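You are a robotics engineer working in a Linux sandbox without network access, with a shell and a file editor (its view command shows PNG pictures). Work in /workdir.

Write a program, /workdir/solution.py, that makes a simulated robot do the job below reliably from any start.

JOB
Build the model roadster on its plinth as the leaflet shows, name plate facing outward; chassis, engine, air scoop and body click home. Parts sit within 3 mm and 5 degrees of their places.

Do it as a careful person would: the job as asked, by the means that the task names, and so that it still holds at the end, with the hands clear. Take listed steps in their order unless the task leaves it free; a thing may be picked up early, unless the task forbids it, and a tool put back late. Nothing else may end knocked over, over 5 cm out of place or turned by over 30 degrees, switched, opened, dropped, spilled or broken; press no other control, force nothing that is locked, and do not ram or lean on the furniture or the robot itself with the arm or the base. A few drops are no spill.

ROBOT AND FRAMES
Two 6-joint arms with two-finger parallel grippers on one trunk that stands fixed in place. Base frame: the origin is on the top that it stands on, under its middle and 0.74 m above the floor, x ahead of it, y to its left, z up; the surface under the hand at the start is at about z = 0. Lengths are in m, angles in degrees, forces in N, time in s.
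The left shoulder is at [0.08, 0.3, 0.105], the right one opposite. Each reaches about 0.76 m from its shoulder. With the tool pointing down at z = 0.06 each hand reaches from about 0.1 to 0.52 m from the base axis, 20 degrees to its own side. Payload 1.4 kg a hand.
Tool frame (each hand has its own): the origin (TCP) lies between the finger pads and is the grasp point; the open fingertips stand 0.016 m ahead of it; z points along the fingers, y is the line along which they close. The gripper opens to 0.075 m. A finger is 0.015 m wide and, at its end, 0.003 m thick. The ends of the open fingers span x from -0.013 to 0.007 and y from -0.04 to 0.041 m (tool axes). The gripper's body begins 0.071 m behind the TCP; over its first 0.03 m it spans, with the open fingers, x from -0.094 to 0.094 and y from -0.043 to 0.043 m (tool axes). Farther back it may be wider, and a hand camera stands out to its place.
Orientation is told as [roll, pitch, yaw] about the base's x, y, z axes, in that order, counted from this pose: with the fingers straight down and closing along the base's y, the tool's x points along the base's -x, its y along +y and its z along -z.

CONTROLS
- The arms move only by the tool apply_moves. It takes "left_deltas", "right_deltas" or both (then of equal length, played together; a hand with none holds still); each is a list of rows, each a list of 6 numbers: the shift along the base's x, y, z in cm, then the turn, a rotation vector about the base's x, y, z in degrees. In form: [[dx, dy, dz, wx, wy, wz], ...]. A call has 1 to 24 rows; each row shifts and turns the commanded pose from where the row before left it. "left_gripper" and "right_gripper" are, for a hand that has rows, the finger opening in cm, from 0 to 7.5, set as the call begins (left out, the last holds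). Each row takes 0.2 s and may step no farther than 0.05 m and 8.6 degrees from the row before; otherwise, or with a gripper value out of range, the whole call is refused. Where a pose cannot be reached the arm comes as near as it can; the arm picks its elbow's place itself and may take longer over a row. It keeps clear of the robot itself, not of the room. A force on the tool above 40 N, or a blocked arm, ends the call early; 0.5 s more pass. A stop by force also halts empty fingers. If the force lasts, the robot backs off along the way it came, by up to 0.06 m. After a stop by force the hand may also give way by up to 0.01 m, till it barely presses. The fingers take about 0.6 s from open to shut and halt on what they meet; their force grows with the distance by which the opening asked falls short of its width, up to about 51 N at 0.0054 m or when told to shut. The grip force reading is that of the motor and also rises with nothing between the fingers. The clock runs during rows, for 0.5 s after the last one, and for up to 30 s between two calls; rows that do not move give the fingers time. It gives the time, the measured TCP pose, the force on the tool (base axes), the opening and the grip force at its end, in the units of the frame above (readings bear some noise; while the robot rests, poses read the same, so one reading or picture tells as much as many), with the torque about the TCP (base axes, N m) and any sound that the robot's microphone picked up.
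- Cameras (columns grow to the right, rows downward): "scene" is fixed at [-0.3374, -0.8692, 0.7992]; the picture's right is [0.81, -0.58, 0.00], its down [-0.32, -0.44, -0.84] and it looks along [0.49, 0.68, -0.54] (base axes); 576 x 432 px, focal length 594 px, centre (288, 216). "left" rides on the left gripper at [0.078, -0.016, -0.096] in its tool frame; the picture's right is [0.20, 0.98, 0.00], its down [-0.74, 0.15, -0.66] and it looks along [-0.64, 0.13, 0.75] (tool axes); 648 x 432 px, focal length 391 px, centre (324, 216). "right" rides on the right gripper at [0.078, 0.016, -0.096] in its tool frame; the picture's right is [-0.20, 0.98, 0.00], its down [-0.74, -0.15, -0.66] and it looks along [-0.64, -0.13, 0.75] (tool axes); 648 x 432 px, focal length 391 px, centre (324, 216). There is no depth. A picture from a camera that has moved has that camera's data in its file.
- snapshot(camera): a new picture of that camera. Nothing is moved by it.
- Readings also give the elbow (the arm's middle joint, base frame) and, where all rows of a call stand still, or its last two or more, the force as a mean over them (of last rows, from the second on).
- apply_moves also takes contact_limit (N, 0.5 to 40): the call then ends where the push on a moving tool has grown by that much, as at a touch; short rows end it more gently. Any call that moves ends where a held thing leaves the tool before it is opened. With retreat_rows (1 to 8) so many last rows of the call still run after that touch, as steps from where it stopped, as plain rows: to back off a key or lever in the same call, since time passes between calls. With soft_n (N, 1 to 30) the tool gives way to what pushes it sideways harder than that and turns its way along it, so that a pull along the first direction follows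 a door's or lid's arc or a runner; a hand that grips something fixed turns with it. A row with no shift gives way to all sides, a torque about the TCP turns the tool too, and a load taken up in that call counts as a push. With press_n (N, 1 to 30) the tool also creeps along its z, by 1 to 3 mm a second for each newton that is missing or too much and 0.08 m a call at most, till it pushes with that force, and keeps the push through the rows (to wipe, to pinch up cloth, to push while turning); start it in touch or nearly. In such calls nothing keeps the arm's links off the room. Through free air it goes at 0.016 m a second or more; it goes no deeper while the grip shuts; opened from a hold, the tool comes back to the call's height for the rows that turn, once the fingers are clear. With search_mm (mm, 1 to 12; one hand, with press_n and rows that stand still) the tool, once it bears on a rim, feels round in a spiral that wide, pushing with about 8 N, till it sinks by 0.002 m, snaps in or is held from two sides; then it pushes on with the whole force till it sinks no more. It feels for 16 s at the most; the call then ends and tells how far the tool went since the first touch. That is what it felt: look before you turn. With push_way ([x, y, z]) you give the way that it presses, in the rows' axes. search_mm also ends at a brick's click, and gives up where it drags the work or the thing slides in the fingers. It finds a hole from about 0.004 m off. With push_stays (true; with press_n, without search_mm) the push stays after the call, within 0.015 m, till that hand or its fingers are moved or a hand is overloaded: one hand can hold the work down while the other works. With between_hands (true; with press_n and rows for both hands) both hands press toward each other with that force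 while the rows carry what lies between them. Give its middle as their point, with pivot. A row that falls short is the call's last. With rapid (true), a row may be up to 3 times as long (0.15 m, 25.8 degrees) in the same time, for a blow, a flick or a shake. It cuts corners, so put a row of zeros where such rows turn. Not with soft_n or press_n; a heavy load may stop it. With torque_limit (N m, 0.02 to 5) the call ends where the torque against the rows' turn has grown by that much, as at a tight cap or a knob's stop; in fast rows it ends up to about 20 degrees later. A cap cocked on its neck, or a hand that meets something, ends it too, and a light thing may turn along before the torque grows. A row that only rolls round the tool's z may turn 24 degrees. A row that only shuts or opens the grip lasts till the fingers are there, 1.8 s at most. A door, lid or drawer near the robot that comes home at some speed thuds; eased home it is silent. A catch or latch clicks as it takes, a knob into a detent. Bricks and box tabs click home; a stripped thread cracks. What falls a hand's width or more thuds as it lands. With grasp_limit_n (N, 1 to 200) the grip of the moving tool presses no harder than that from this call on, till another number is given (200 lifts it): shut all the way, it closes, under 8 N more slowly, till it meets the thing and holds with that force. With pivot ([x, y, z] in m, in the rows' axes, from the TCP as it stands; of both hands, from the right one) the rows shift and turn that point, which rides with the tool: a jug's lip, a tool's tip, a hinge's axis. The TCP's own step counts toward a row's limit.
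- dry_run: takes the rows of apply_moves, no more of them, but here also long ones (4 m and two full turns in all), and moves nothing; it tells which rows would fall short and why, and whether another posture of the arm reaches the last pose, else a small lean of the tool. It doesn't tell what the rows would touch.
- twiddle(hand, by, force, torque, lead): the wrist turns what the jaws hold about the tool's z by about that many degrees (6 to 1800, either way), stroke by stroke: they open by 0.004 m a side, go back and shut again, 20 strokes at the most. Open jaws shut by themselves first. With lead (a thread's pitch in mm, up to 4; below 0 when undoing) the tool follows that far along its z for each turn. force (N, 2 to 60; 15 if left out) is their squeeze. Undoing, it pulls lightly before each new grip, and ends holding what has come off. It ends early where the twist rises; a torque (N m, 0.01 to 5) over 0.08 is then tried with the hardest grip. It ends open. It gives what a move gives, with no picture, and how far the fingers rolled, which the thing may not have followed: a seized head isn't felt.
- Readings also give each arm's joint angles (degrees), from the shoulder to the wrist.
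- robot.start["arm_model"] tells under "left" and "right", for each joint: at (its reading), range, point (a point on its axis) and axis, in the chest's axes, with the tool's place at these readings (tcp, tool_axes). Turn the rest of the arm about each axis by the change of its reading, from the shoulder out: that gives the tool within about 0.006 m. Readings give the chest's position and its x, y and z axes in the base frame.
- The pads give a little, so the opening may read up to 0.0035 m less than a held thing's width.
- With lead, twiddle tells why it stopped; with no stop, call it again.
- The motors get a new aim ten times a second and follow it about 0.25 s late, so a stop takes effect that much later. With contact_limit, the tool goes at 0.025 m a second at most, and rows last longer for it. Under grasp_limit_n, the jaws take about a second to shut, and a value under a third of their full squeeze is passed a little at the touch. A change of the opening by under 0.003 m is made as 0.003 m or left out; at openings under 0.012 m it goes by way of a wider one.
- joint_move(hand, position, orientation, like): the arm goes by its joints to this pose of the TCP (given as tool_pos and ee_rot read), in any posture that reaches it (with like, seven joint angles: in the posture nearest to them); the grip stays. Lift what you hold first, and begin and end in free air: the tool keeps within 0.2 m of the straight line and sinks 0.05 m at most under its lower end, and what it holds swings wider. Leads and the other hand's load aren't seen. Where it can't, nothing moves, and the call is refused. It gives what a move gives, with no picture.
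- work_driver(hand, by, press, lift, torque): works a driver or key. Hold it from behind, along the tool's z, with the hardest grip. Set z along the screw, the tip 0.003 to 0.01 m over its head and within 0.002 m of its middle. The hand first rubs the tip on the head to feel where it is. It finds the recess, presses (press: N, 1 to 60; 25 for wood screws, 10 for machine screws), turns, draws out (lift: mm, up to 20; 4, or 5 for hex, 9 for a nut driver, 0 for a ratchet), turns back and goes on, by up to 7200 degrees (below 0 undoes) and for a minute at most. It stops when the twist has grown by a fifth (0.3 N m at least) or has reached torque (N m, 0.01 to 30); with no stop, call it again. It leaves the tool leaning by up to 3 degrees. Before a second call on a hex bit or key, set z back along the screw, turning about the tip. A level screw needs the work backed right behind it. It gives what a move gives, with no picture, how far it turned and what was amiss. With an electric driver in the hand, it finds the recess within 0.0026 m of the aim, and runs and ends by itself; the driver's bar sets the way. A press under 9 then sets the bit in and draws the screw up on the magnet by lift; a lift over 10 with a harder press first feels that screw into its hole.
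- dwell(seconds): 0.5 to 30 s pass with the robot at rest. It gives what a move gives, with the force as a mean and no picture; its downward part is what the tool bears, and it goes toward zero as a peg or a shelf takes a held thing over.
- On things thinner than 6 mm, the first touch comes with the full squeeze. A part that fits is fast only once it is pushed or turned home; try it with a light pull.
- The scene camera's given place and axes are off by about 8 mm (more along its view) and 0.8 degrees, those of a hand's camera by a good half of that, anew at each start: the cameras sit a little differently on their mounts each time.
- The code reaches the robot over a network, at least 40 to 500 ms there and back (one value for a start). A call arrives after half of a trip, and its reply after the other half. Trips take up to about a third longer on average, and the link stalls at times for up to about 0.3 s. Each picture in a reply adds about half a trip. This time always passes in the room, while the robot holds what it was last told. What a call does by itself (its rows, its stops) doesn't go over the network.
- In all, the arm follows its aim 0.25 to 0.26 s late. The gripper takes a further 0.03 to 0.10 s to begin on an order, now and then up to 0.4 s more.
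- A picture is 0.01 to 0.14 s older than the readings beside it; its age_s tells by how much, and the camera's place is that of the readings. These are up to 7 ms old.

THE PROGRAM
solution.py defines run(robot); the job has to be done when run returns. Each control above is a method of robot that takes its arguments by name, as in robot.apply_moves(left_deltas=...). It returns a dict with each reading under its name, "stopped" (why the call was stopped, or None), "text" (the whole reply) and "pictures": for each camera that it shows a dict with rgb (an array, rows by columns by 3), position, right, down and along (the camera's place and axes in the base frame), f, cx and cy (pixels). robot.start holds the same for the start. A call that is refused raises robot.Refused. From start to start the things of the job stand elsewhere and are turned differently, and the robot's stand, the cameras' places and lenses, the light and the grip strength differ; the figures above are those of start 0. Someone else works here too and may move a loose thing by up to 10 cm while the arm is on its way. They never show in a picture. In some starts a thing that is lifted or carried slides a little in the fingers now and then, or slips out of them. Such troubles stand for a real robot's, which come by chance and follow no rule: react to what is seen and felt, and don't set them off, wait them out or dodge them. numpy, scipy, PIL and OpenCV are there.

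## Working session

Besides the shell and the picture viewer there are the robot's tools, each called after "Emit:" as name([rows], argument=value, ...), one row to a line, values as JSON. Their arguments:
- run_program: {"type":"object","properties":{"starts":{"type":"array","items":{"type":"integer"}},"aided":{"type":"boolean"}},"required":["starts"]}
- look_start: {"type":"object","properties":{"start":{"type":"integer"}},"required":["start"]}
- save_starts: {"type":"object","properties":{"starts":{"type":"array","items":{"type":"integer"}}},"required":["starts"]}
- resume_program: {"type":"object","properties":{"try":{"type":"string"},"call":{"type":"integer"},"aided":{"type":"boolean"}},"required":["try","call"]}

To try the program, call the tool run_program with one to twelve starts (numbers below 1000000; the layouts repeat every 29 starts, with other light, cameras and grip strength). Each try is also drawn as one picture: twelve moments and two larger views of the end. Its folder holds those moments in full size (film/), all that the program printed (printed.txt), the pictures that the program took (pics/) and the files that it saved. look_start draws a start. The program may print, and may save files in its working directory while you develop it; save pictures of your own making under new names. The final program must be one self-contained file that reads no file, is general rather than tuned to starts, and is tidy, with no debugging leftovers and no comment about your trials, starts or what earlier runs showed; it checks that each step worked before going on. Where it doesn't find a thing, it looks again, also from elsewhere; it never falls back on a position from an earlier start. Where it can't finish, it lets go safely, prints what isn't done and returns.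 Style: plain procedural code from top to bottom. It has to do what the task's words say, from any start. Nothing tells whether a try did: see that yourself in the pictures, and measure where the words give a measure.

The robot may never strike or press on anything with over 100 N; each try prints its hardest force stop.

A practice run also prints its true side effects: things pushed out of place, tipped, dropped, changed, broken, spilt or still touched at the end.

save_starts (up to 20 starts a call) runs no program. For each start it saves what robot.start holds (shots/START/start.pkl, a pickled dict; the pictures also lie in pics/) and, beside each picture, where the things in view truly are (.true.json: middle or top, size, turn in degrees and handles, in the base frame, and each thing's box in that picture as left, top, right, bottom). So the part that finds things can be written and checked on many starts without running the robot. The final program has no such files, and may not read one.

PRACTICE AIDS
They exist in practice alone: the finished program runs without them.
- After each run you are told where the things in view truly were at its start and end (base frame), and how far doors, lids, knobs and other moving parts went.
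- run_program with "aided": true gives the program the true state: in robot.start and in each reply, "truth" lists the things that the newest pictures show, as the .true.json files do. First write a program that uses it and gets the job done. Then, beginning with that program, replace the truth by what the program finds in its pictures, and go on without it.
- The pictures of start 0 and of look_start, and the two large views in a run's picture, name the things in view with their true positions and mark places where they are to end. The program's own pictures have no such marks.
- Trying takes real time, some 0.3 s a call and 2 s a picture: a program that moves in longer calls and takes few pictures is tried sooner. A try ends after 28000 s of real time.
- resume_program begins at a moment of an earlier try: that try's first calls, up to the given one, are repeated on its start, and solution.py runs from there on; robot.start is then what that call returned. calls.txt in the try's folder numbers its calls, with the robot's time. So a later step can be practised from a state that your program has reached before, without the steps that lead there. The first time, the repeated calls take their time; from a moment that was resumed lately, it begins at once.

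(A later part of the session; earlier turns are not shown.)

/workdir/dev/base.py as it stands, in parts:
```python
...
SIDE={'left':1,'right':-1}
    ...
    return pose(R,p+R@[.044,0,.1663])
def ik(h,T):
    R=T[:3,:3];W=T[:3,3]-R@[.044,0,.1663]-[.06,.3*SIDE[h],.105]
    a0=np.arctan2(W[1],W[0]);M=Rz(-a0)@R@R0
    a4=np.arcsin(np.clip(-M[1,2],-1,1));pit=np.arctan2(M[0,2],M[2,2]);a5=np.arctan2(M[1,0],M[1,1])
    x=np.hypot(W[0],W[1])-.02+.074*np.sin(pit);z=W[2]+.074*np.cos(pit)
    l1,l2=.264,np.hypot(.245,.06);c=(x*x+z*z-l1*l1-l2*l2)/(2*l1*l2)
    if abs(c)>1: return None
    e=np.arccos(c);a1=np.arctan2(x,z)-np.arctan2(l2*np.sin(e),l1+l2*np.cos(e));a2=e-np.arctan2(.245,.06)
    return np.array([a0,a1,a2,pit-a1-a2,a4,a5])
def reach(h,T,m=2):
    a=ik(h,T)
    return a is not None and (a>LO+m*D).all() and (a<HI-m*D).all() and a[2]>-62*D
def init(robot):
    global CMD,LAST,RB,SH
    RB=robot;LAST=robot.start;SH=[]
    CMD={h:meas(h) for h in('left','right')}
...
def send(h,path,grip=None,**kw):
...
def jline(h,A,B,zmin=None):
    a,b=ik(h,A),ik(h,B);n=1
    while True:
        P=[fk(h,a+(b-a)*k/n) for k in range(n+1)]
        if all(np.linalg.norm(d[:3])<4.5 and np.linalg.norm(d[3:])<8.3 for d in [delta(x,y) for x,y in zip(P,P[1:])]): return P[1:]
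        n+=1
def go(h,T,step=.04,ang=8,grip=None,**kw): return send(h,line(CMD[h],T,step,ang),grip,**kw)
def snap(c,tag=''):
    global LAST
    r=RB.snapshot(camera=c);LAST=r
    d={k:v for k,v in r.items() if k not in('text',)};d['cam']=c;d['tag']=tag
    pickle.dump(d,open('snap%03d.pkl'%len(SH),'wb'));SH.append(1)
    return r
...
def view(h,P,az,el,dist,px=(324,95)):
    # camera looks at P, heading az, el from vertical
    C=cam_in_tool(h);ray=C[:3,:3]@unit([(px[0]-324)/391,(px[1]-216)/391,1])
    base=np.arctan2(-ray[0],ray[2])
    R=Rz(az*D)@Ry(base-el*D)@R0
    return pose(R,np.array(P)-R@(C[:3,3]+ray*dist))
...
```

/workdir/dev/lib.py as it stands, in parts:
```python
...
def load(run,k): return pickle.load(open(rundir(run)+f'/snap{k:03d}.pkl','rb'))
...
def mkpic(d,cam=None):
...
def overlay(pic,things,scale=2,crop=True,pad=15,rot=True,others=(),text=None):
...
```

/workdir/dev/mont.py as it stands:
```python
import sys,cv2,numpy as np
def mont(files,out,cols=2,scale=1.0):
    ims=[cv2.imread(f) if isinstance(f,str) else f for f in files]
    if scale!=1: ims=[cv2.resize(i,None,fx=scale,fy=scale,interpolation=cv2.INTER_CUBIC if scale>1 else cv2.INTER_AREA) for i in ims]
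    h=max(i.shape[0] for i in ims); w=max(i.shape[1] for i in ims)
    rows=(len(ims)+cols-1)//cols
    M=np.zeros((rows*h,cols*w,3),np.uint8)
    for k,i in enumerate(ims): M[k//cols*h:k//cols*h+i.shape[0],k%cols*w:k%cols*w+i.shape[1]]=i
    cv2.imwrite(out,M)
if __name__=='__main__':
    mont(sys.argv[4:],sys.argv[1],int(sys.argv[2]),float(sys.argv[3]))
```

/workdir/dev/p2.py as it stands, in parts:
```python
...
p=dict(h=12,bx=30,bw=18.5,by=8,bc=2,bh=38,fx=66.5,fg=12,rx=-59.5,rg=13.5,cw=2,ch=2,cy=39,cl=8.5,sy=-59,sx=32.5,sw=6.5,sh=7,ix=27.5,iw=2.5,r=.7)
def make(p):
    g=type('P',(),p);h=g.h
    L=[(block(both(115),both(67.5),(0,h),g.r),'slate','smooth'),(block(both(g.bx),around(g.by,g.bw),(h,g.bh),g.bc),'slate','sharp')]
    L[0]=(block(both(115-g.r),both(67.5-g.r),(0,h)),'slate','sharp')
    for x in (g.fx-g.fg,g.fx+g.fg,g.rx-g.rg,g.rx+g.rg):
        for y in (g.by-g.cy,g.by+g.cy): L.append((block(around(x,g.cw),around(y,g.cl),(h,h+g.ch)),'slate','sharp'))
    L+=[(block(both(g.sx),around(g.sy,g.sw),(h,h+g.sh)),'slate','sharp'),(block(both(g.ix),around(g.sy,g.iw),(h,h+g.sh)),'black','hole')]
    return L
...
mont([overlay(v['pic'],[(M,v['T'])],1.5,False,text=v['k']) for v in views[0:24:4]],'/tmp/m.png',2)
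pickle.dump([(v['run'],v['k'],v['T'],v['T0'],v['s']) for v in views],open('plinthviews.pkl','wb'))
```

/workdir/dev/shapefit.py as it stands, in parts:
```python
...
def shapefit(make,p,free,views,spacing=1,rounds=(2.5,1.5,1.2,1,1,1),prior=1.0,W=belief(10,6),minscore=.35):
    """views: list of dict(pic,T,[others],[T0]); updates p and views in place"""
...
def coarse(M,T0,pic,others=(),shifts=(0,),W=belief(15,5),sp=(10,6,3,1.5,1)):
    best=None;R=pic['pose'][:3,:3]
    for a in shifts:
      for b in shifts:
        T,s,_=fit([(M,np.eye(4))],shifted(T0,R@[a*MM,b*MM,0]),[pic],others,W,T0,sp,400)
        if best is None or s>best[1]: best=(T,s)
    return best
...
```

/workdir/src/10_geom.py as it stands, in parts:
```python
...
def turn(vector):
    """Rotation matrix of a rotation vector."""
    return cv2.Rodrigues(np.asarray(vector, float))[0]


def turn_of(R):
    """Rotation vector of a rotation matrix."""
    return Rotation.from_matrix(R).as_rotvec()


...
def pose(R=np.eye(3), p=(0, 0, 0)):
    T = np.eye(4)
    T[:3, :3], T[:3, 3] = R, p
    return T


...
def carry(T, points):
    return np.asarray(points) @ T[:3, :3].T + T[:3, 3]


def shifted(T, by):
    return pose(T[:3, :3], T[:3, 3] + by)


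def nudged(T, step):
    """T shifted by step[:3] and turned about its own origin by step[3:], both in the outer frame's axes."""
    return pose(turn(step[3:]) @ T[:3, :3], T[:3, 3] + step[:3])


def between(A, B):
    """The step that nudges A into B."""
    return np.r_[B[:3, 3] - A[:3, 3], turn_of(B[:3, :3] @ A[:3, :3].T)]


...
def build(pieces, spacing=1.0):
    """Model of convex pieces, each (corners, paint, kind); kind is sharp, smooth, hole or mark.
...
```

View /tmp/m.png

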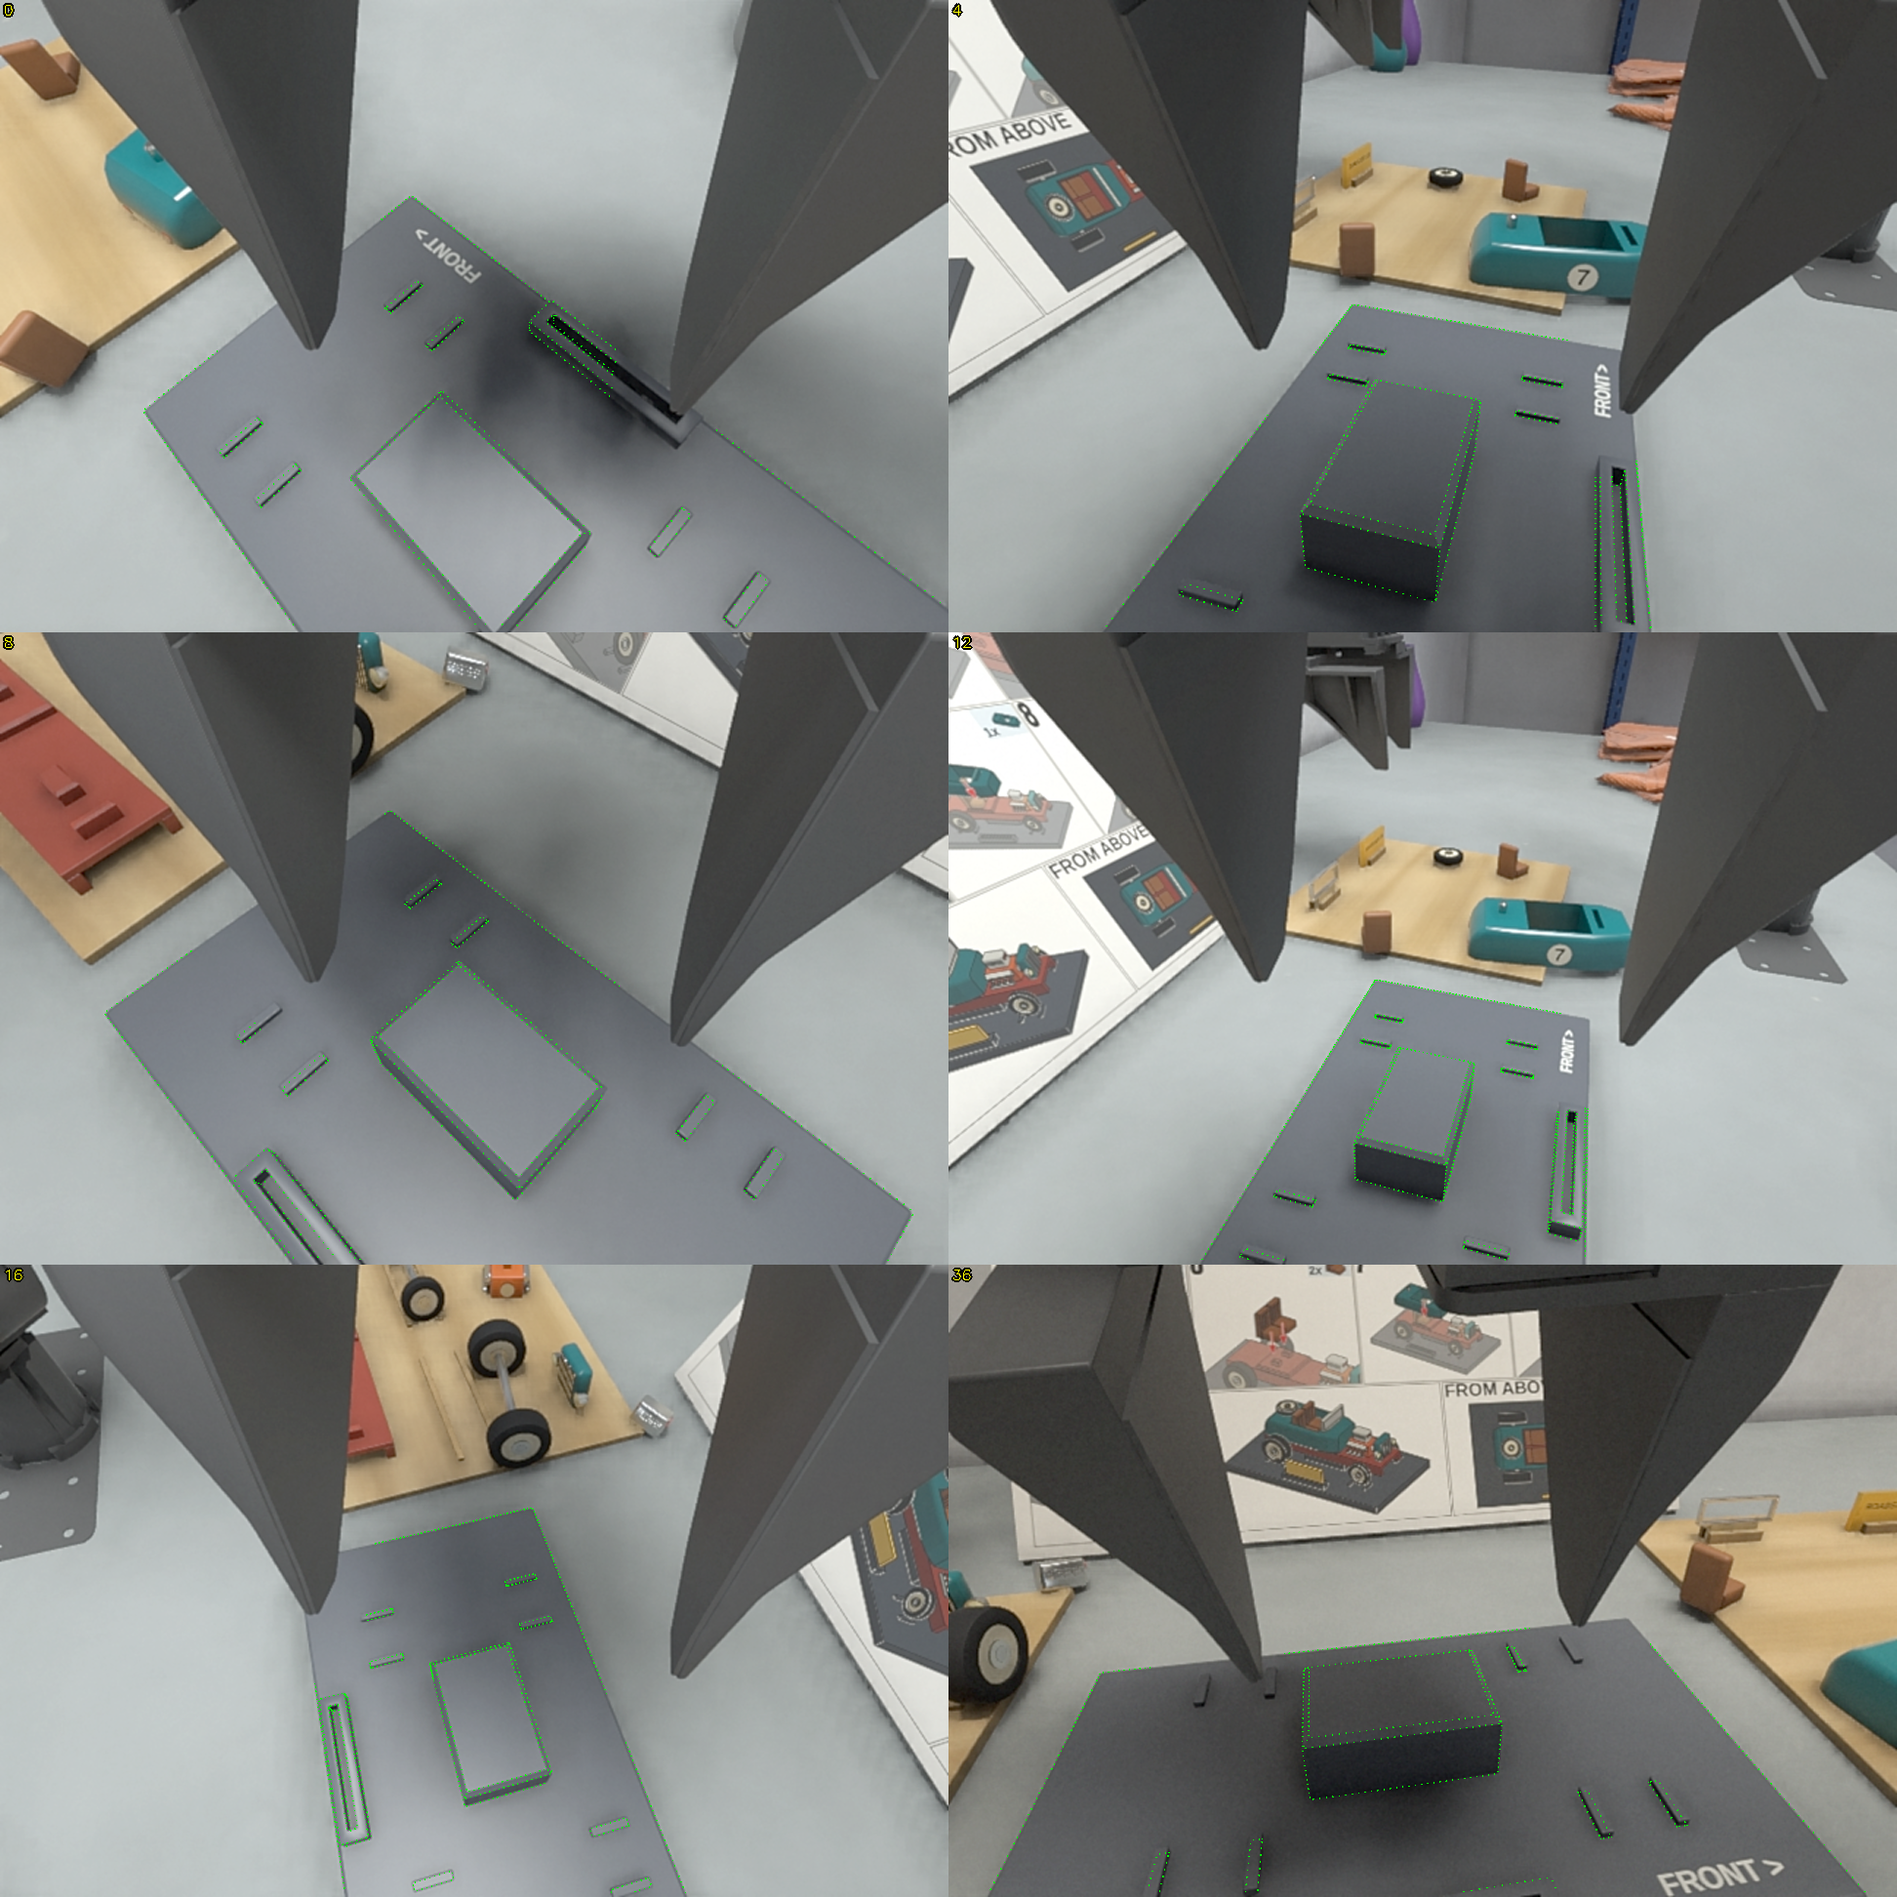

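```bash
cd /workdir/dev; cat > p3.py <<'E'
from shapefit import *
src=open('p2.py').read();exec(src[src.index('p=dict'):src.index('M=build')])
p.update(h=14,bh=38,by=7.5,bw=18.7,fx=66,rx=-58,rg=13,fg=12,cw=1.6,ch=2,cy=38.5,cl=8,sy=-58.5,sx=32,sw=6,sh=8,ix=27.5,iw=2.3)
views=[]
for run,k,T,T0,s in pickle.load(open('plinthviews.pkl','rb')):
    d=load(run,k);pic=mkpic(d)
    if s<.6: T,s=coarse(build(make(p),2),views[-1]['T'],pic,shifts=(-5,0,5))
    else: T=shifted(T,[0,0,-.0018])
    views.append(dict(pic=pic,T=T,T0=T0,k=k,run=run))
M=shapefit(make,p,[k for k in p if k not in('r','bh')],views,2,rounds=(1.2,1,1,.8,.8,.8))
pickle.dump([(v['run'],v['k'],v['T'],v['T0'],v['s']) for v in views],open('plinthviews.pkl','wb'))
L=[]
for v in (views[6],views[7],views[5]):
    im=overlay(v['pic'],[(M,v['T'])],4,False);L.append(im[-700:,-1000:]);L.append(im[-700:,:1000])
mont(L,'/tmp/m.png',2)
E
time python3 p3.py
```

```text
h=14.06(0.05) bx=30.06(0.03) bw=18.73(0.02) by=7.60(0.03) bc=2.00(0.02) fx=66.15(0.04) fg=11.81(0.03) rx=-58.10(0.04) rg=12.82(0.03) cw=1.69(0.02) ch=2.55(0.05) cy=38.58(0.04) cl=8.23(0.04) sy=-58.51(0.03) sx=31.85(0.06) sw=5.84(0.02) sh=7.94(0.06) ix=27.30(0.08) iw=2.17(0.02)
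scores [0.72 0.65 0.72 0.68 0.69 0.64 0.66 0.67 0.72 0.66 0.74 0.7  0.72 0.68 0.66 0.63 0.73 0.73 0.73 0.64 0.67 0.65 0.66 0.71 0.68 0.68 0.62 0.67 0.64 0.67 0.69 0.69 0.76 0.75 0.67 0.75 0.65 0.72 0.71
 0.7  0.78 0.67 0.82 0.76 0.71 0.69 0.7  0.71 0.71 0.8  0.77 0.74 0.71 0.72 0.69 0.7  0.7  0.67]
real	0m10.962s
user	0m11.514s
sys	0m0.475s
```

View /tmp/m.png

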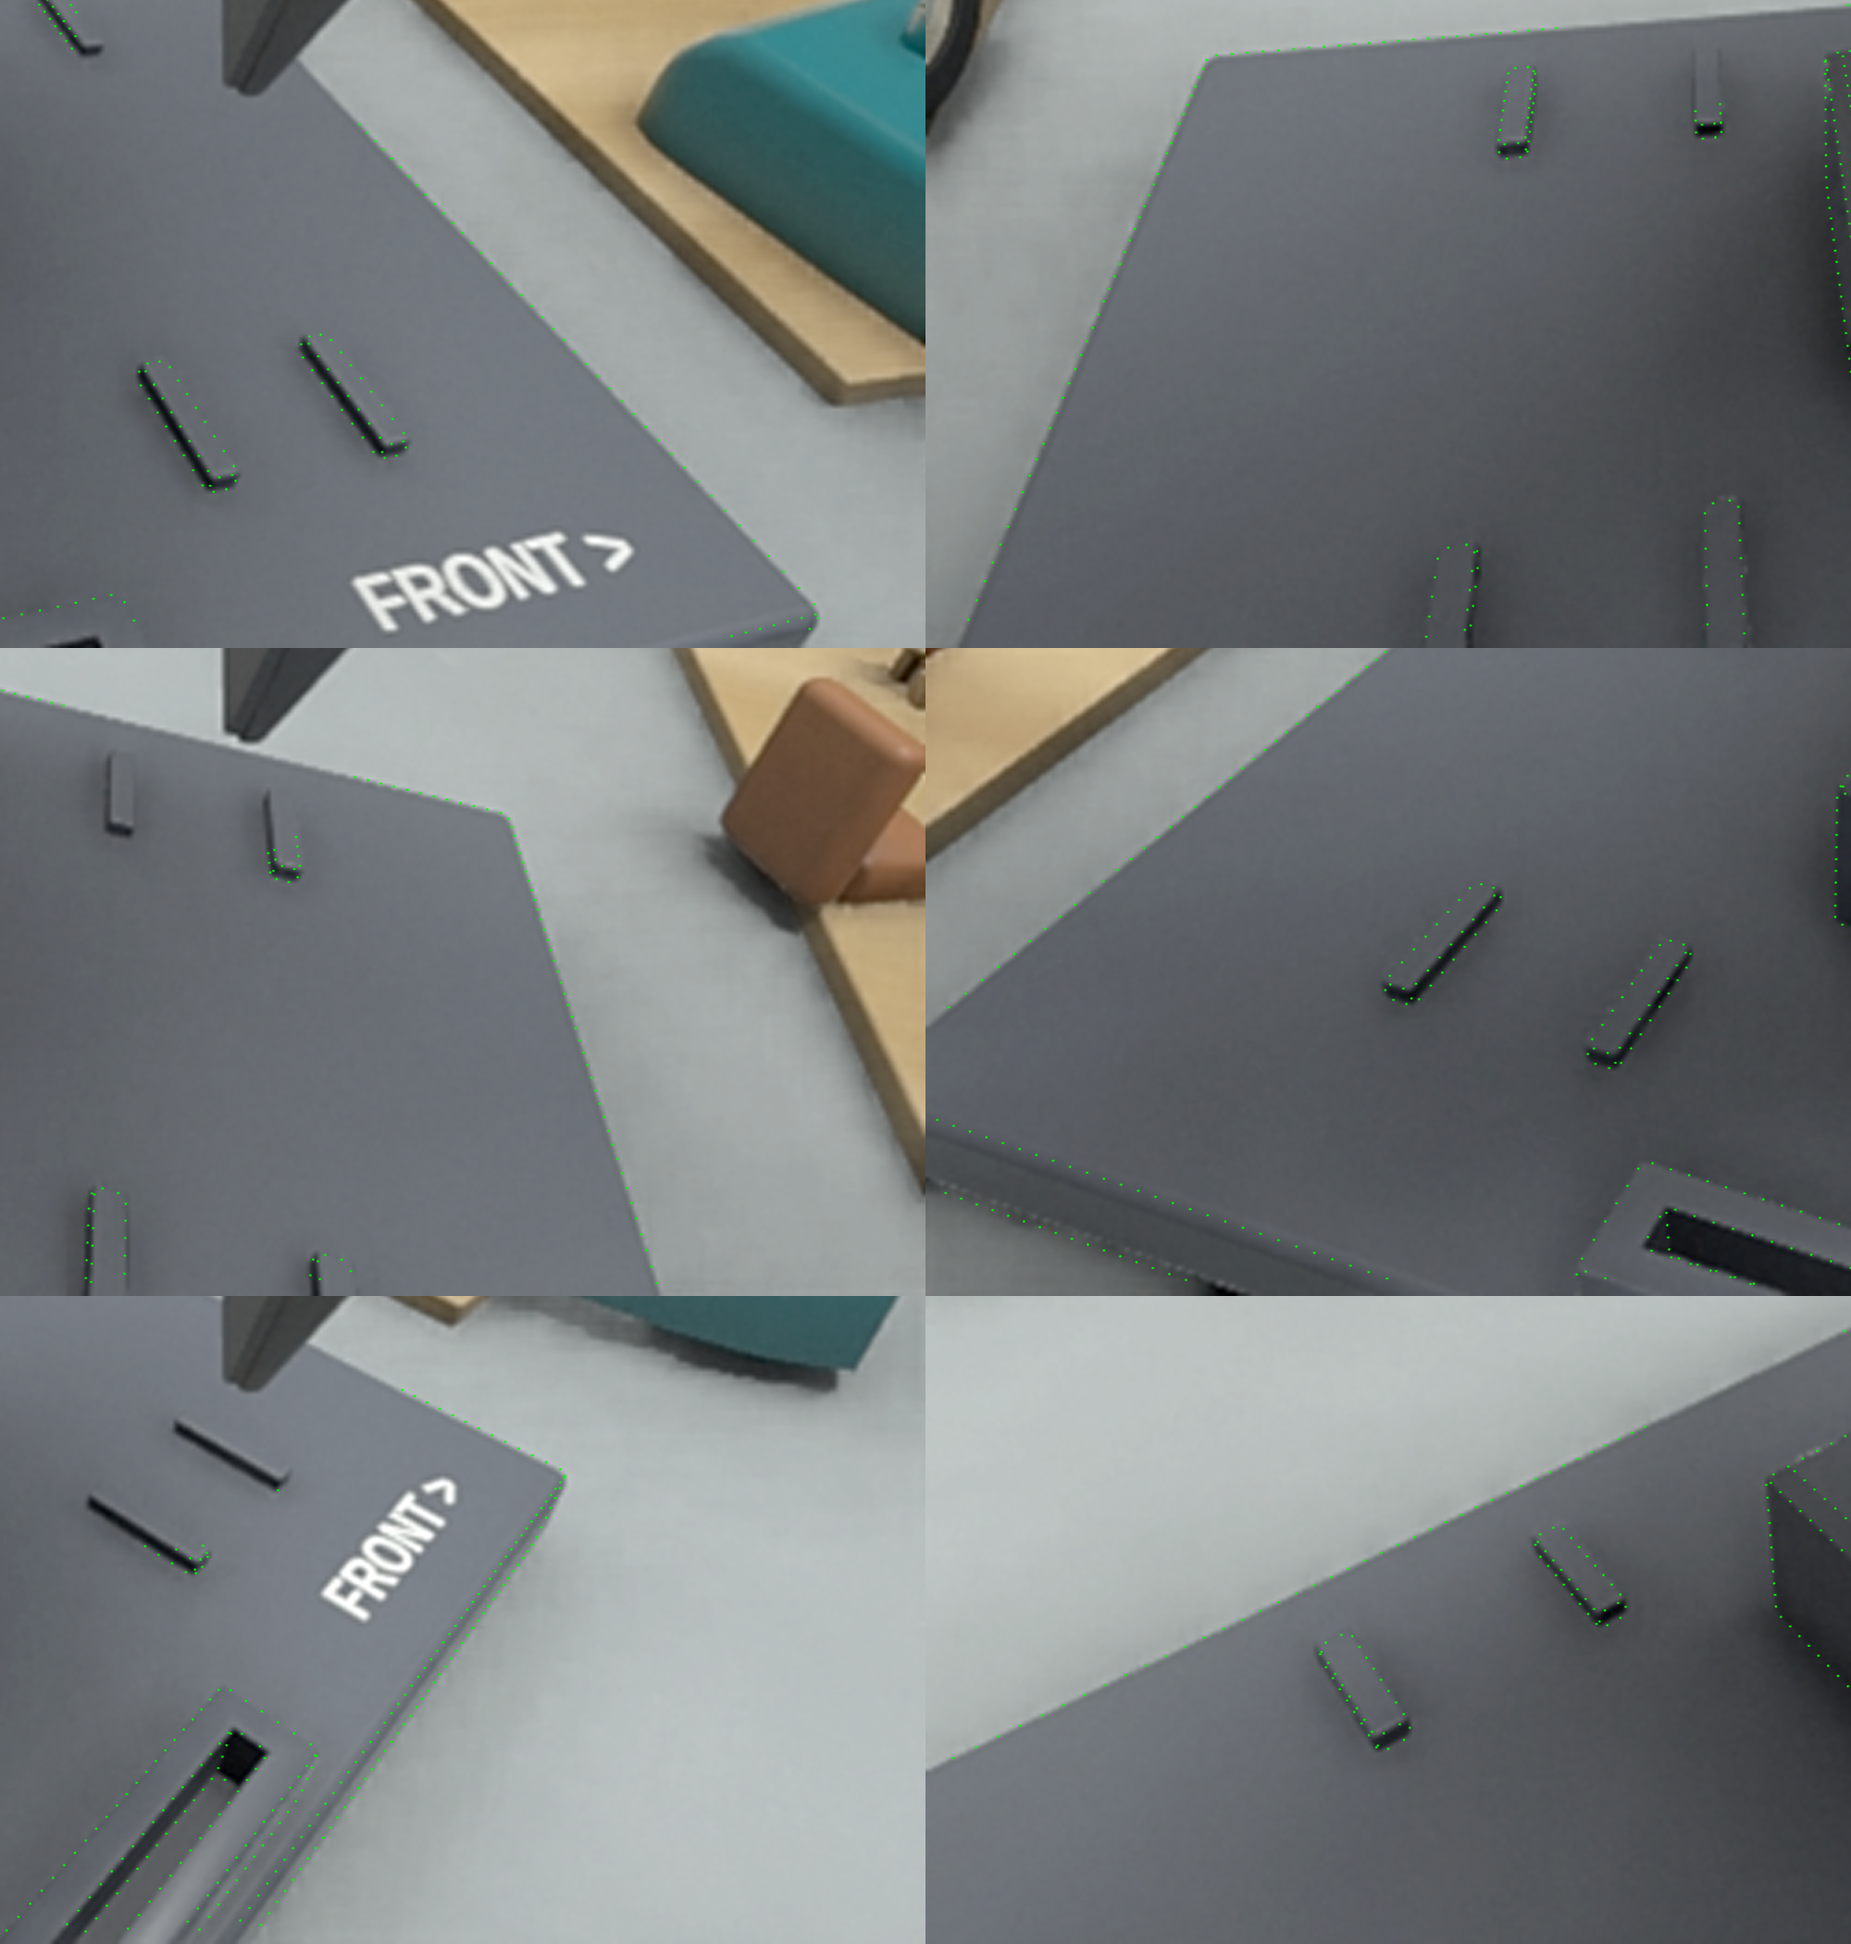

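```bash
cd /workdir/dev; cat > cal1.py <<'E'
from lib import *
from scipy.optimize import least_squares
R0=np.diag([-1.,1,-1]);SIDE={'left':1,'right':-1}
def rot_of(rpy): return Rotation.from_euler('xyz',rpy,degrees=True).as_matrix()@R0
def joints(r,h):
    q=r[h+'_joint angles'];s=SIDE[h]
    return np.radians([-s*q[0],q[1],q[3]-90,q[4]-90,s*(q[5]-90),s*q[6]])
def chain(h,a):
    O=[];A=[];R=np.eye(3);p=np.array([.06,.3*SIDE[h],.105])
    for k,(ax,l) in enumerate(((2,[.02,0,0]),(1,[0,0,.264]),(1,[.245,0,.06]),(1,[0,0,-.074]),(0,[0,0,0]),(2,[-.044,0,-.1663]))):
        O.append(p);A.append(R[:,ax]);R=R@turn(np.eye(3)[ax]*a[k]);p=p+R@l
    return np.array(O),np.array(A),pose(R@R0,p)
def torque(h,a):
    O,A,T=chain(h,a);c=[O[0],(O[1]+O[2])/2,(O[2]+O[3])/2,O[4],O[4],carry(T,[-.03,0,-.1])];m=[0,1.4,1,.45,.4,.8]
    return np.array([sum(A[j]@np.cross(c[k]-O[j],[0,0,-9.81*m[k]]) for k in range(j,6)) for j in range(6)])
if __name__=='__main__':
  V=pickle.load(open('plinthviews.pkl','rb'))
  for run in('007_start24','007_start18'):
   for h in('left','right'):
    S=[]
    for r,k,T,T0,s in V:
        d=load(r,k)
        if r!=run or d['cam']!=h: continue
        pic=mkpic(d);C=pic['pose'];Ct=T0@inv(T)@C;a=joints(d,h);O,A,F=chain(h,a)
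        tool=pose(rot_of(d[h+'_ee_rot']),d[h+'_tool_pos'])
        S.append((C,Ct,a,O,A,tool,torque(h,a),T0,k))
    print(run,h,len(S))
    print(' X read spread',np.std([between(np.eye(4),inv(s[5])@s[0])[:3] for s in S],0)*1000, np.mean([(inv(s[5])@s[0])[:3,3] for s in S],0)*1000)
    for name,use in (('base+cam','BX'),('joint+cam+plinth','JXP'),('base+joint+cam','BJX'),('base+joint+cam+sag','BJXS'),('base+cam+sag','BXS'),('joint+cam+plinth+sag','JXPS')):
        def res(x,pr=True):
            B,X,J,Sg,P=x[:6]*('B'in use),x[6:12],x[12:18]*('J'in use),x[18:24]*('S'in use),x[24:27]*('P'in use);out=[]
            for C,Ct,a,O,A,tool,tq,T0,k in S:
                F=chain(h,a+(J+Sg*tq)*DEG)[2]@inv(chain(h,a)[2])
                c0=np.array([.3,.15*SIDE[h],.05]);Bm=pose(p=c0)@pose(turn(B[3:]*DEG),B[:3]*MM)@pose(p=-c0)
                Cp=Bm@F@C@pose(turn(X[3:]*DEG),X[:3]*MM)
                Cq=nudged(T0,np.r_[P[:2]*MM,0,0,0,P[2]*DEG])@inv(T0)@Ct
                look=inv(Cq)@pose(p=T0[:3,3])
                out.append(between(Cp@look,Cq@look)/np.r_[[MM*.3]*3,[DEG*.15]*3])
            return np.r_[np.ravel(out),x/np.r_[[10]*3,[3]*3,[5]*3,[1]*3,[3]*6,[.3]*6,1,1,.5]] if pr else np.array(out)*np.r_[[.3]*3,[.15]*3]
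        x=least_squares(res,np.zeros(27)).x
        print('  ',name,'rms',res(x,False).std(0).round(2),'B',x[:6].round(1),'X',x[6:12].round(1),'J',x[12:18].round(1),'S',x[18:24].round(2))
E
python3 cal1.py
```

```text
Traceback (most recent call last):
  File "/workdir/dev/cal1.py", line 24, in <module>
    pic=mkpic(d);C=pic['pose'];Ct=T0@inv(T)@C;a=joints(d,h);O,A,F=chain(h,a)
                                                ~~~~~~^^^^^
  File "/workdir/dev/cal1.py", line 6, in joints
    q=r[h+'_joint angles'];s=SIDE[h]
      ~^^^^^^^^^^^^^^^^^^^
KeyError: 'left_joint angles'
```

```bash
cd /workdir/dev; python3 -c "
from lib import *
d=load('007_start24',3);print({k:v for k,v in d.items() if k not in('pictures','truth')}); print({k:v for k,v in d['pictures']['left'].items() if k!='rgb'})"
```

```text
{'stopped': None, 'taken': '', 'cam': 'left', 'tag': 'model plinth'}
{'position': array([0.329, 0.155, 0.169]), 'right': array([ 0.946, -0.319, -0.059]), 'down': array([-0.124, -0.524,  0.843]), 'along': array([-0.3  , -0.79 , -0.535]), 'f': 390.9, 'cx': 324.0, 'cy': 216.0, 'age_s': 0.047}
```

```bash
cd /workdir/dev; python3 - <<'E'
s=open('cal1.py').read()
s=s.replace("if __name__","""def ik(h,T):
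    R=T[:3,:3];W=T[:3,3]-R@[.044,0,.1663]-[.06,.3*SIDE[h],.105]
    a0=np.arctan2(W[1],W[0]);M=rz(-a0)@R@R0
    a4=np.arcsin(np.clip(-M[1,2],-1,1));pit=np.arctan2(M[0,2],M[2,2]);a5=np.arctan2(M[1,0],M[1,1])
    x=np.hypot(W[0],W[1])-.02+.074*np.sin(pit);z=W[2]+.074*np.cos(pit)
    l1,l2=.264,np.hypot(.245,.06);c=(x*x+z*z-l1*l1-l2*l2)/(2*l1*l2)
    e=np.arccos(c);a1=np.arctan2(x,z)-np.arctan2(l2*np.sin(e),l1+l2*np.cos(e));a2=e-np.arctan2(.245,.06)
    return np.array([a0,a1,a2,pit-a1-a2,a4,a5])
def mount(st,h):
    d=pickle.load(open(f'/workdir/shots/{st}/start.pkl','rb'))
    return inv(pose(rot_of(d[h+'_ee_rot']),d[h+'_tool_pos']))@mkpic(d,h)['pose']
if __name__""")
s=s.replace("a=joints(d,h);O,A,F=chain(h,a)\n        tool=pose(rot_of(d[h+'_ee_rot']),d[h+'_tool_pos'])","tool=C@inv(mount(int(run[9:]),h));a=ik(h,tool);O,A,F=chain(h,a)")
open('cal1.py','w').write(s)
E
python3 cal1.py; python3 -c "
from cal1 import *
for s in range(8): print(s,[(mount(s,h)[:3,3]*1000).round(1) for h in SIDE],[(turn_of(mount(s,h)[:3,:3])/DEG).round(2) for h in SIDE])"
```

```text
007_start24 left 17
 X read spread [0. 0. 0.] [ 77.875 -15.763 -95.518]
   base+cam rms [1.75 1.66 2.24 0.44 0.32 0.18] B [ -0.8  -7.1 -10.5  -1.1  -2.5  -0. ] X [-4.2  4.3  4.5 -0.2  2.5 -2.7] J [0. 0. 0. 0. 0. 0.] S [0. 0. 0. 0. 0. 0.]
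   joint+cam+plinth rms [0.47 0.45 0.7  0.15 0.11 0.11] B [0. 0. 0. 0. 0. 0.] X [ 2.2 -2.8 11.2 -0.1  0.5 -0.3] J [-1.3 -0.1  0.3 -2.8  1.   2.9] S [-0.  0. -0. -0.  0.  0.]
   base+joint+cam rms [0.44 0.47 0.39 0.13 0.08 0.12] B [-11.5   5.1   0.9   0.4  -0.4   0.3] X [ 2.6 -3.4 11.9 -0.1  0.5 -0.4] J [-0.5  0.1 -0.2 -2.6  0.6  3.2] S [0. 0. 0. 0. 0. 0.]
   base+joint+cam+sag rms [0.34 0.41 0.33 0.11 0.08 0.12] B [-11.9   5.5   0.4   0.8  -0.2   0.3] X [ 2.6 -4.  12.6 -0.1  0.5 -0.4] J [-0.4 -0.5 -0.1 -2.7  0.7  3.2] S [-0.    0.03 -0.    0.38 -0.29 -0.  ]
   base+cam+sag rms [1.27 0.98 0.64 0.2  0.12 0.18] B [-10.2   4.2 -10.4   0.8  -0.9   0.1] X [-3.5 -3.4 10.9 -0.1  2.5 -2.7] J [-0.  0. -0. -0. -0. -0.] S [ 0.   -0.   -0.48  0.32 -0.11 -0.  ]
   joint+cam+plinth+sag rms [0.52 0.43 0.57 0.14 0.14 0.11] B [0. 0. 0. 0. 0. 0.] X [ 2.2 -2.7 11.3  0.   0.5 -0.3] J [-1.3 -1.4  1.4 -2.9  1.   2.9] S [-0.    0.11 -0.09  0.41  0.57  0.  ]
007_start24 right 15
 X read spread [0. 0. 0.] [ 78.121  15.636 -96.302]
   base+cam rms [1.7  1.89 2.46 0.16 0.21 0.22] B [10.9 -3.8  8.2 -2.6 -1.8  2.2] X [-0.4 -1.2 -1.2  0.2 -0.4 -0. ] J [0. 0. 0. 0. 0. 0.] S [0. 0. 0. 0. 0. 0.]
   joint+cam+plinth rms [0.82 0.75 0.37 0.14 0.13 0.12] B [0. 0. 0. 0. 0. 0.] X [-0.3  1.4 -4.   0.2 -0.1 -0.2] J [ 0.6  0.3  0.5  0.5 -2.6  1.4] S [-0.  0. -0.  0. -0. -0.]
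   base+joint+cam rms [0.68 0.41 0.42 0.13 0.11 0.09] B [ 5.5  4.1 -7.  -0.3 -0.4  0.4] X [-0.6  3.1 -5.4  0.2 -0.1 -0.2] J [ 0.7 -0.2 -0.2  1.6 -2.3  1.1] S [0. 0. 0. 0. 0. 0.]
   base+joint+cam+sag rms [0.54 0.39 0.25 0.12 0.09 0.09] B [ 6.5  5.2 -8.4 -0.5 -0.3  0.3] X [-0.5  3.2 -5.2  0.3 -0.1 -0.2] J [ 0.7 -1.6  1.1  1.4 -2.3  1.2] S [ 0.    0.07 -0.15  0.54  0.15 -0.  ]
   base+cam+sag rms [1.34 1.83 2.43 0.15 0.17 0.22] B [13.7  0.9  9.3 -1.6 -2.4  2.3] X [-0.2  0.5 -2.5  0.2 -0.4  0. ] J [ 0. -0.  0. -0. -0. -0.] S [-0.    0.02  0.17  0.4   0.48  0.  ]
   joint+cam+plinth+sag rms [0.64 0.55 0.36 0.16 0.09 0.12] B [0. 0. 0. 0. 0. 0.] X [-0.4 -0.6 -2.2  0.2 -0.1 -0.2] J [ 0.6  0.8 -0.1  1.  -2.6  1.5] S [ 0.   -0.02 -0.07  0.81  0.48 -0.  ]
007_start18 left 18
 X read spread [0. 0. 0.] [ 78.243 -17.067 -95.5  ]
   base+cam rms [2.09 1.97 1.52 0.37 0.29 0.15] B [ 0.1 10.6 10.4  2.2  1.4 -0.5] X [ 4.2 -9.7 10.   0.3 -0.8  0.8] J [0. 0. 0. 0. 0. 0.] S [0. 0. 0. 0. 0. 0.]
   joint+cam+plinth rms [0.88 0.86 0.47 0.12 0.19 0.15] B [0. 0. 0. 0. 0. 0.] X [ 1.3 -3.3  3.6  0.2 -0.2 -0. ] J [ 0.8  0.1  0.2  2.2  0.7 -1.9] S [ 0.  0.  0.  0.  0. -0.]
   base+joint+cam rms [0.62 0.69 0.47 0.12 0.18 0.15] B [11.3 -3.3 -3.7  0.3 -0.7 -0.8] X [ 1.5 -1.   1.5  0.2 -0.2 -0.1] J [ 0.7 -0.2  0.5  2.6  0.3 -1.4] S [0. 0. 0. 0. 0. 0.]
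   base+joint+cam+sag rms [0.5  0.53 0.27 0.11 0.16 0.15] B [12.1 -3.8 -5.8  0.6 -0.3 -0.8] X [ 1.4 -0.9  1.7  0.2 -0.2 -0.1] J [ 0.7 -1.5  2.3  2.3  0.3 -1.4] S [ 0.    0.07 -0.24  0.81 -0.22 -0.  ]
   base+cam+sag rms [1.07 1.07 0.56 0.13 0.18 0.16] B [10.4  3.   9.   0.9 -0.4 -0.4] X [ 4.  -3.   4.3  0.1 -0.9  0.8] J [-0. -0. -0. -0.  0.  0.] S [ 0.    0.01  0.4   0.73 -0.51 -0.  ]
   joint+cam+plinth+sag rms [0.6  0.71 0.46 0.18 0.15 0.15] B [0. 0. 0. 0. 0. 0.] X [ 1.3 -4.3  4.6  0.1 -0.2 -0. ] J [ 0.8  0.9  0.2  2.4  0.7 -2. ] S [-0.   -0.04 -0.16  0.97 -0.43 -0.  ]
007_start18 right 8
 X read spread [0. 0. 0.] [ 78.027  16.805 -96.472]
   base+cam rms [0.74 0.89 0.86 0.17 0.11 0.13] B [-2.  -8.7  9.7 -1.1  1.  -0.3] X [ 3.3 -3.2 17.1  0.2 -0.   0.1] J [0. 0. 0. 0. 0. 0.] S [0. 0. 0. 0. 0. 0.]
   joint+cam+plinth rms [0.43 0.49 0.42 0.17 0.12 0.12] B [0. 0. 0. 0. 0. 0.] X [ 2.7  1.8 12.3 -0.   0.1 -0.1] J [-0.7  0.1  0.2  1.3  0.3  0. ] S [-0.  0.  0.  0. -0. -0.]
   base+joint+cam rms [0.48 0.36 0.28 0.13 0.1  0.11] B [ 4.7 -1.   0.5 -0.7 -0.4  0.8] X [ 2.4  1.6 12.8  0.   0.1 -0. ] J [-0.7 -0.1  0.2  1.3  0.7 -0.7] S [0. 0. 0. 0. 0. 0.]
   base+joint+cam+sag rms [0.46 0.38 0.28 0.11 0.09 0.11] B [ 6.   0.1 -1.  -0.7 -0.4  0.7] X [ 2.3  2.6 12.2  0.1  0.1 -0. ] J [-0.6 -1.2  1.2  1.1  0.8 -0.7] S [ 0.    0.05 -0.05  0.02  0.02  0.  ]
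   base+cam+sag rms [0.38 0.67 0.6  0.15 0.08 0.13] B [ 1.9 -1.4  5.7  0.1 -0.  -0.5] X [ 2.3  2.  12.7  0.1  0.2 -0. ] J [-0.  0.  0. -0. -0. -0.] S [-0.    0.01  0.3   0.18  0.02 -0.  ]
   joint+cam+plinth+sag rms [0.4  0.45 0.43 0.18 0.09 0.12] B [0. 0. 0. 0. 0. 0.] X [ 2.6  1.4 12.8 -0.   0.1 -0.1] J [-0.7  0.4 -1.3  1.6  0.3  0. ] S [ 0.   -0.01  0.17  0.29  0.12 -0.  ]
0 [array([ 77.5, -16.5, -95.4]), array([ 79. ,  16.3, -96.3])] [array([-34.38, -27.95,  74.63]), array([-29.59, -36.21,  96.84])]
1 [array([ 77.8, -15.5, -95.6]), array([ 78.2,  15.8, -96.4])] [array([-34.37, -28.03,  74.67]), array([-29.46, -36.24,  96.83])]
2 [array([ 78.8, -16.1, -95.4]), array([ 77.8,  16.1, -96.6])] [array([-34.35, -28.02,  74.69]), array([-29.53, -36.25,  96.87])]
3 [array([ 78.1, -15.3, -95.7]), array([ 77.8,  15.6, -96.3])] [array([-34.36, -27.83,  74.75]), array([-29.4 , -36.13,  96.82])]
4 [array([ 79.4, -15.9, -95.7]), array([ 77.6,  16.4, -96.3])] [array([-34.41, -28.09,  74.68]), array([-29.55, -36.3 ,  96.8 ])]
5 [array([ 78.8, -15.8, -96. ]), array([ 78.1,  16. , -96.4])] [array([-34.3 , -28.03,  74.76]), array([-29.53, -36.37,  96.84])]
6 [array([ 78.8, -15.9, -95.7]), array([ 77.6,  15.9, -96.3])] [array([-34.35, -27.91,  74.76]), array([-29.46, -36.29,  96.88])]
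7 [array([ 78.2, -15.3, -95.7]), array([ 78. ,  15.5, -96. ])] [array([-34.24, -27.97,  74.65]), array([-29.49, -36.3 ,  96.79])]
```

```bash
cd /workdir; python3 - <<'E'
s=open('dev/base.py').read()
s=s.replace("""    r=RB.snapshot(camera=c);LAST=r
    d={k:v for k,v in r.items() if k not in('text',)}""","""    r=RB.snapshot(camera=c)
    d={k:v for k,v in {**LAST,**r}.items() if k not in('text',)}""")
open('dev/base.py','w').write(s)
E
cat > dev/e5.py <<'E'
def run(robot):
    init(robot)
    lx=.45
    for h in('left','right'):
        T=pose(rot_of([0,-5,SIDE[h]*20]),[.33,.45*SIDE[h],.09]) if h=='right' else pose(rot_of([0,-5,0]),[.27,.05,.09])
        go(h,T)
        for g in(7.5,6,4.5,3,1.5,0):
            send(h,[T]*4,grip=g);snap(h,'own');print(len(SH)-1,h,LAST[h+'_opening'])
    go('right',pose(rot_of([0,-30,60]),[.3,-.25,.2]),grip=7.5)
    for g in (7.5,1.5):
      for yaw in (-130,-90,-45,0,45,80):
        T=pose(rot_of([0,0,yaw]),[.3,.12,.12])
        if not reach('left',T): print('no',yaw);continue
        send('left',jline('left',CMD['left'],T),grip=g)
        V=view('right',[.3,.12,.19],90,88,.3,(330,150))
        go('right',V);snap('right','other');print(len(SH)-1,yaw,g)
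E
cat dev/base.py dev/e5.py > solution.py
```

```text
(no output)
```

Emit:
run_program(starts=[24])

```text
start 24: the program ran to its end; ended at 82 s after 64 calls; force stops 0; side effects: none; picture: runs/008_start24/film.png
truly, at the start (base frame, m): model plinth middle [0.276, 0.031, 0.019], turned -90.0 degrees; thin-tyred axle middle [0.321, 0.367, 0.022], turned 2.0 degrees; fat-tyred axle middle [0.352, 0.225, 0.025], turned 173.0 degrees; model radiator middle [0.399, 0.231, 0.021], turned -178.0 degrees; bucket seat middle [0.361, -0.139, 0.022], turned -65.0 degrees; bucket seat middle [0.281, -0.305, 0.022], turned -120.0 degrees; spare wheel middle [0.344, -0.309, 0.015], turned -93.0 degrees; model windscreen middle [0.423, -0.193, 0.02], turned 177.0 degrees; name plate middle [0.418, -0.298, 0.019], turned -93.0 degrees; model chassis middle [0.248, 0.296, 0.019], turned -88.0 degrees; model engine middle [0.391, 0.351, 0.017], turned -105.0 degrees; air scoop middle [0.439, 0.194, 0.012], turned -51.0 degrees; roadster body middle [0.242, -0.175, 0.023], turned -170.0 degrees; chassis parts board middle [0.318, 0.303, 0.005], turned -88.0 degrees; coach parts board middle [0.343, -0.244, 0.008], turned -93.0 degrees; flannel middle [0.276, 0.55, 0.016], its own corners [[0.392, 0.6, 0.001], [0.328, 0.517, 0.001], [0.198, 0.481, 0.001], [0.202, 0.631, 0.001]], 33% lying open
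truly, at the end (base frame, m): model plinth middle [0.276, 0.031, 0.019], turned -90.0 degrees; thin-tyred axle middle [0.321, 0.367, 0.022], turned 2.0 degrees; fat-tyred axle middle [0.352, 0.225, 0.025], turned 173.0 degrees; model radiator middle [0.399, 0.231, 0.021], turned -178.0 degrees; bucket seat middle [0.281, -0.305, 0.022], turned -120.0 degrees; spare wheel middle [0.344, -0.309, 0.015], turned -93.0 degrees; model windscreen middle [0.423, -0.193, 0.02], turned 177.0 degrees; name plate middle [0.418, -0.298, 0.019], turned -93.0 degrees; model chassis middle [0.248, 0.296, 0.019], turned -88.0 degrees; model engine middle [0.391, 0.351, 0.017], turned -105.0 degrees; air scoop middle [0.439, 0.194, 0.012], turned -51.0 degrees; roadster body middle [0.242, -0.175, 0.023], turned -170.0 degrees; chassis parts board middle [0.318, 0.303, 0.005], turned -88.0 degrees; roadster leaflet middle [0.57, 0.02, 0.133], turned -90.0 degrees; coach parts board middle [0.343, -0.244, 0.008], turned -93.0 degrees; flannel middle [0.276, 0.55, 0.016], its own corners [[0.392, 0.6, 0.001], [0.328, 0.517, 0.001], [0.198, 0.481, 0.001], [0.202, 0.631, 0.001]], 33% lying open
0 left 0.0751
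1 left 0.0599
2 left 0.0451
3 left 0.03
4 left 0.0152
5 left 0.0
6 right 0.0751
7 right 0.0599
8 right 0.0451
9 right 0.03
10 right 0.0152
11 right 0.0
12 -130 7.5
13 -90 7.5
14 -45 7.5
15 0 7.5
16 45 7.5
17 80 7.5
18 -130 1.5
19 -90 1.5
20 -45 1.5
21 0 1.5
22 45 1.5
23 80 1.5
```

```bash
cd /workdir/dev; cat > q.py <<'E'
from lib import *
run=sys.argv[1]
mont([overlay(mkpic(load(run,k)),[],float(sys.argv[3]),False,text=k) for k in map(int,sys.argv[4:])],'/tmp/m.png',int(sys.argv[2]))
E
ls ../runs; python3 q.py 008 3 1 0 2 5 6 8 11 12 13 14 15 16 17
```

```text
002_start1
004_start22
005_start22
006_start14
007_start18
007_start24
008_start24
```

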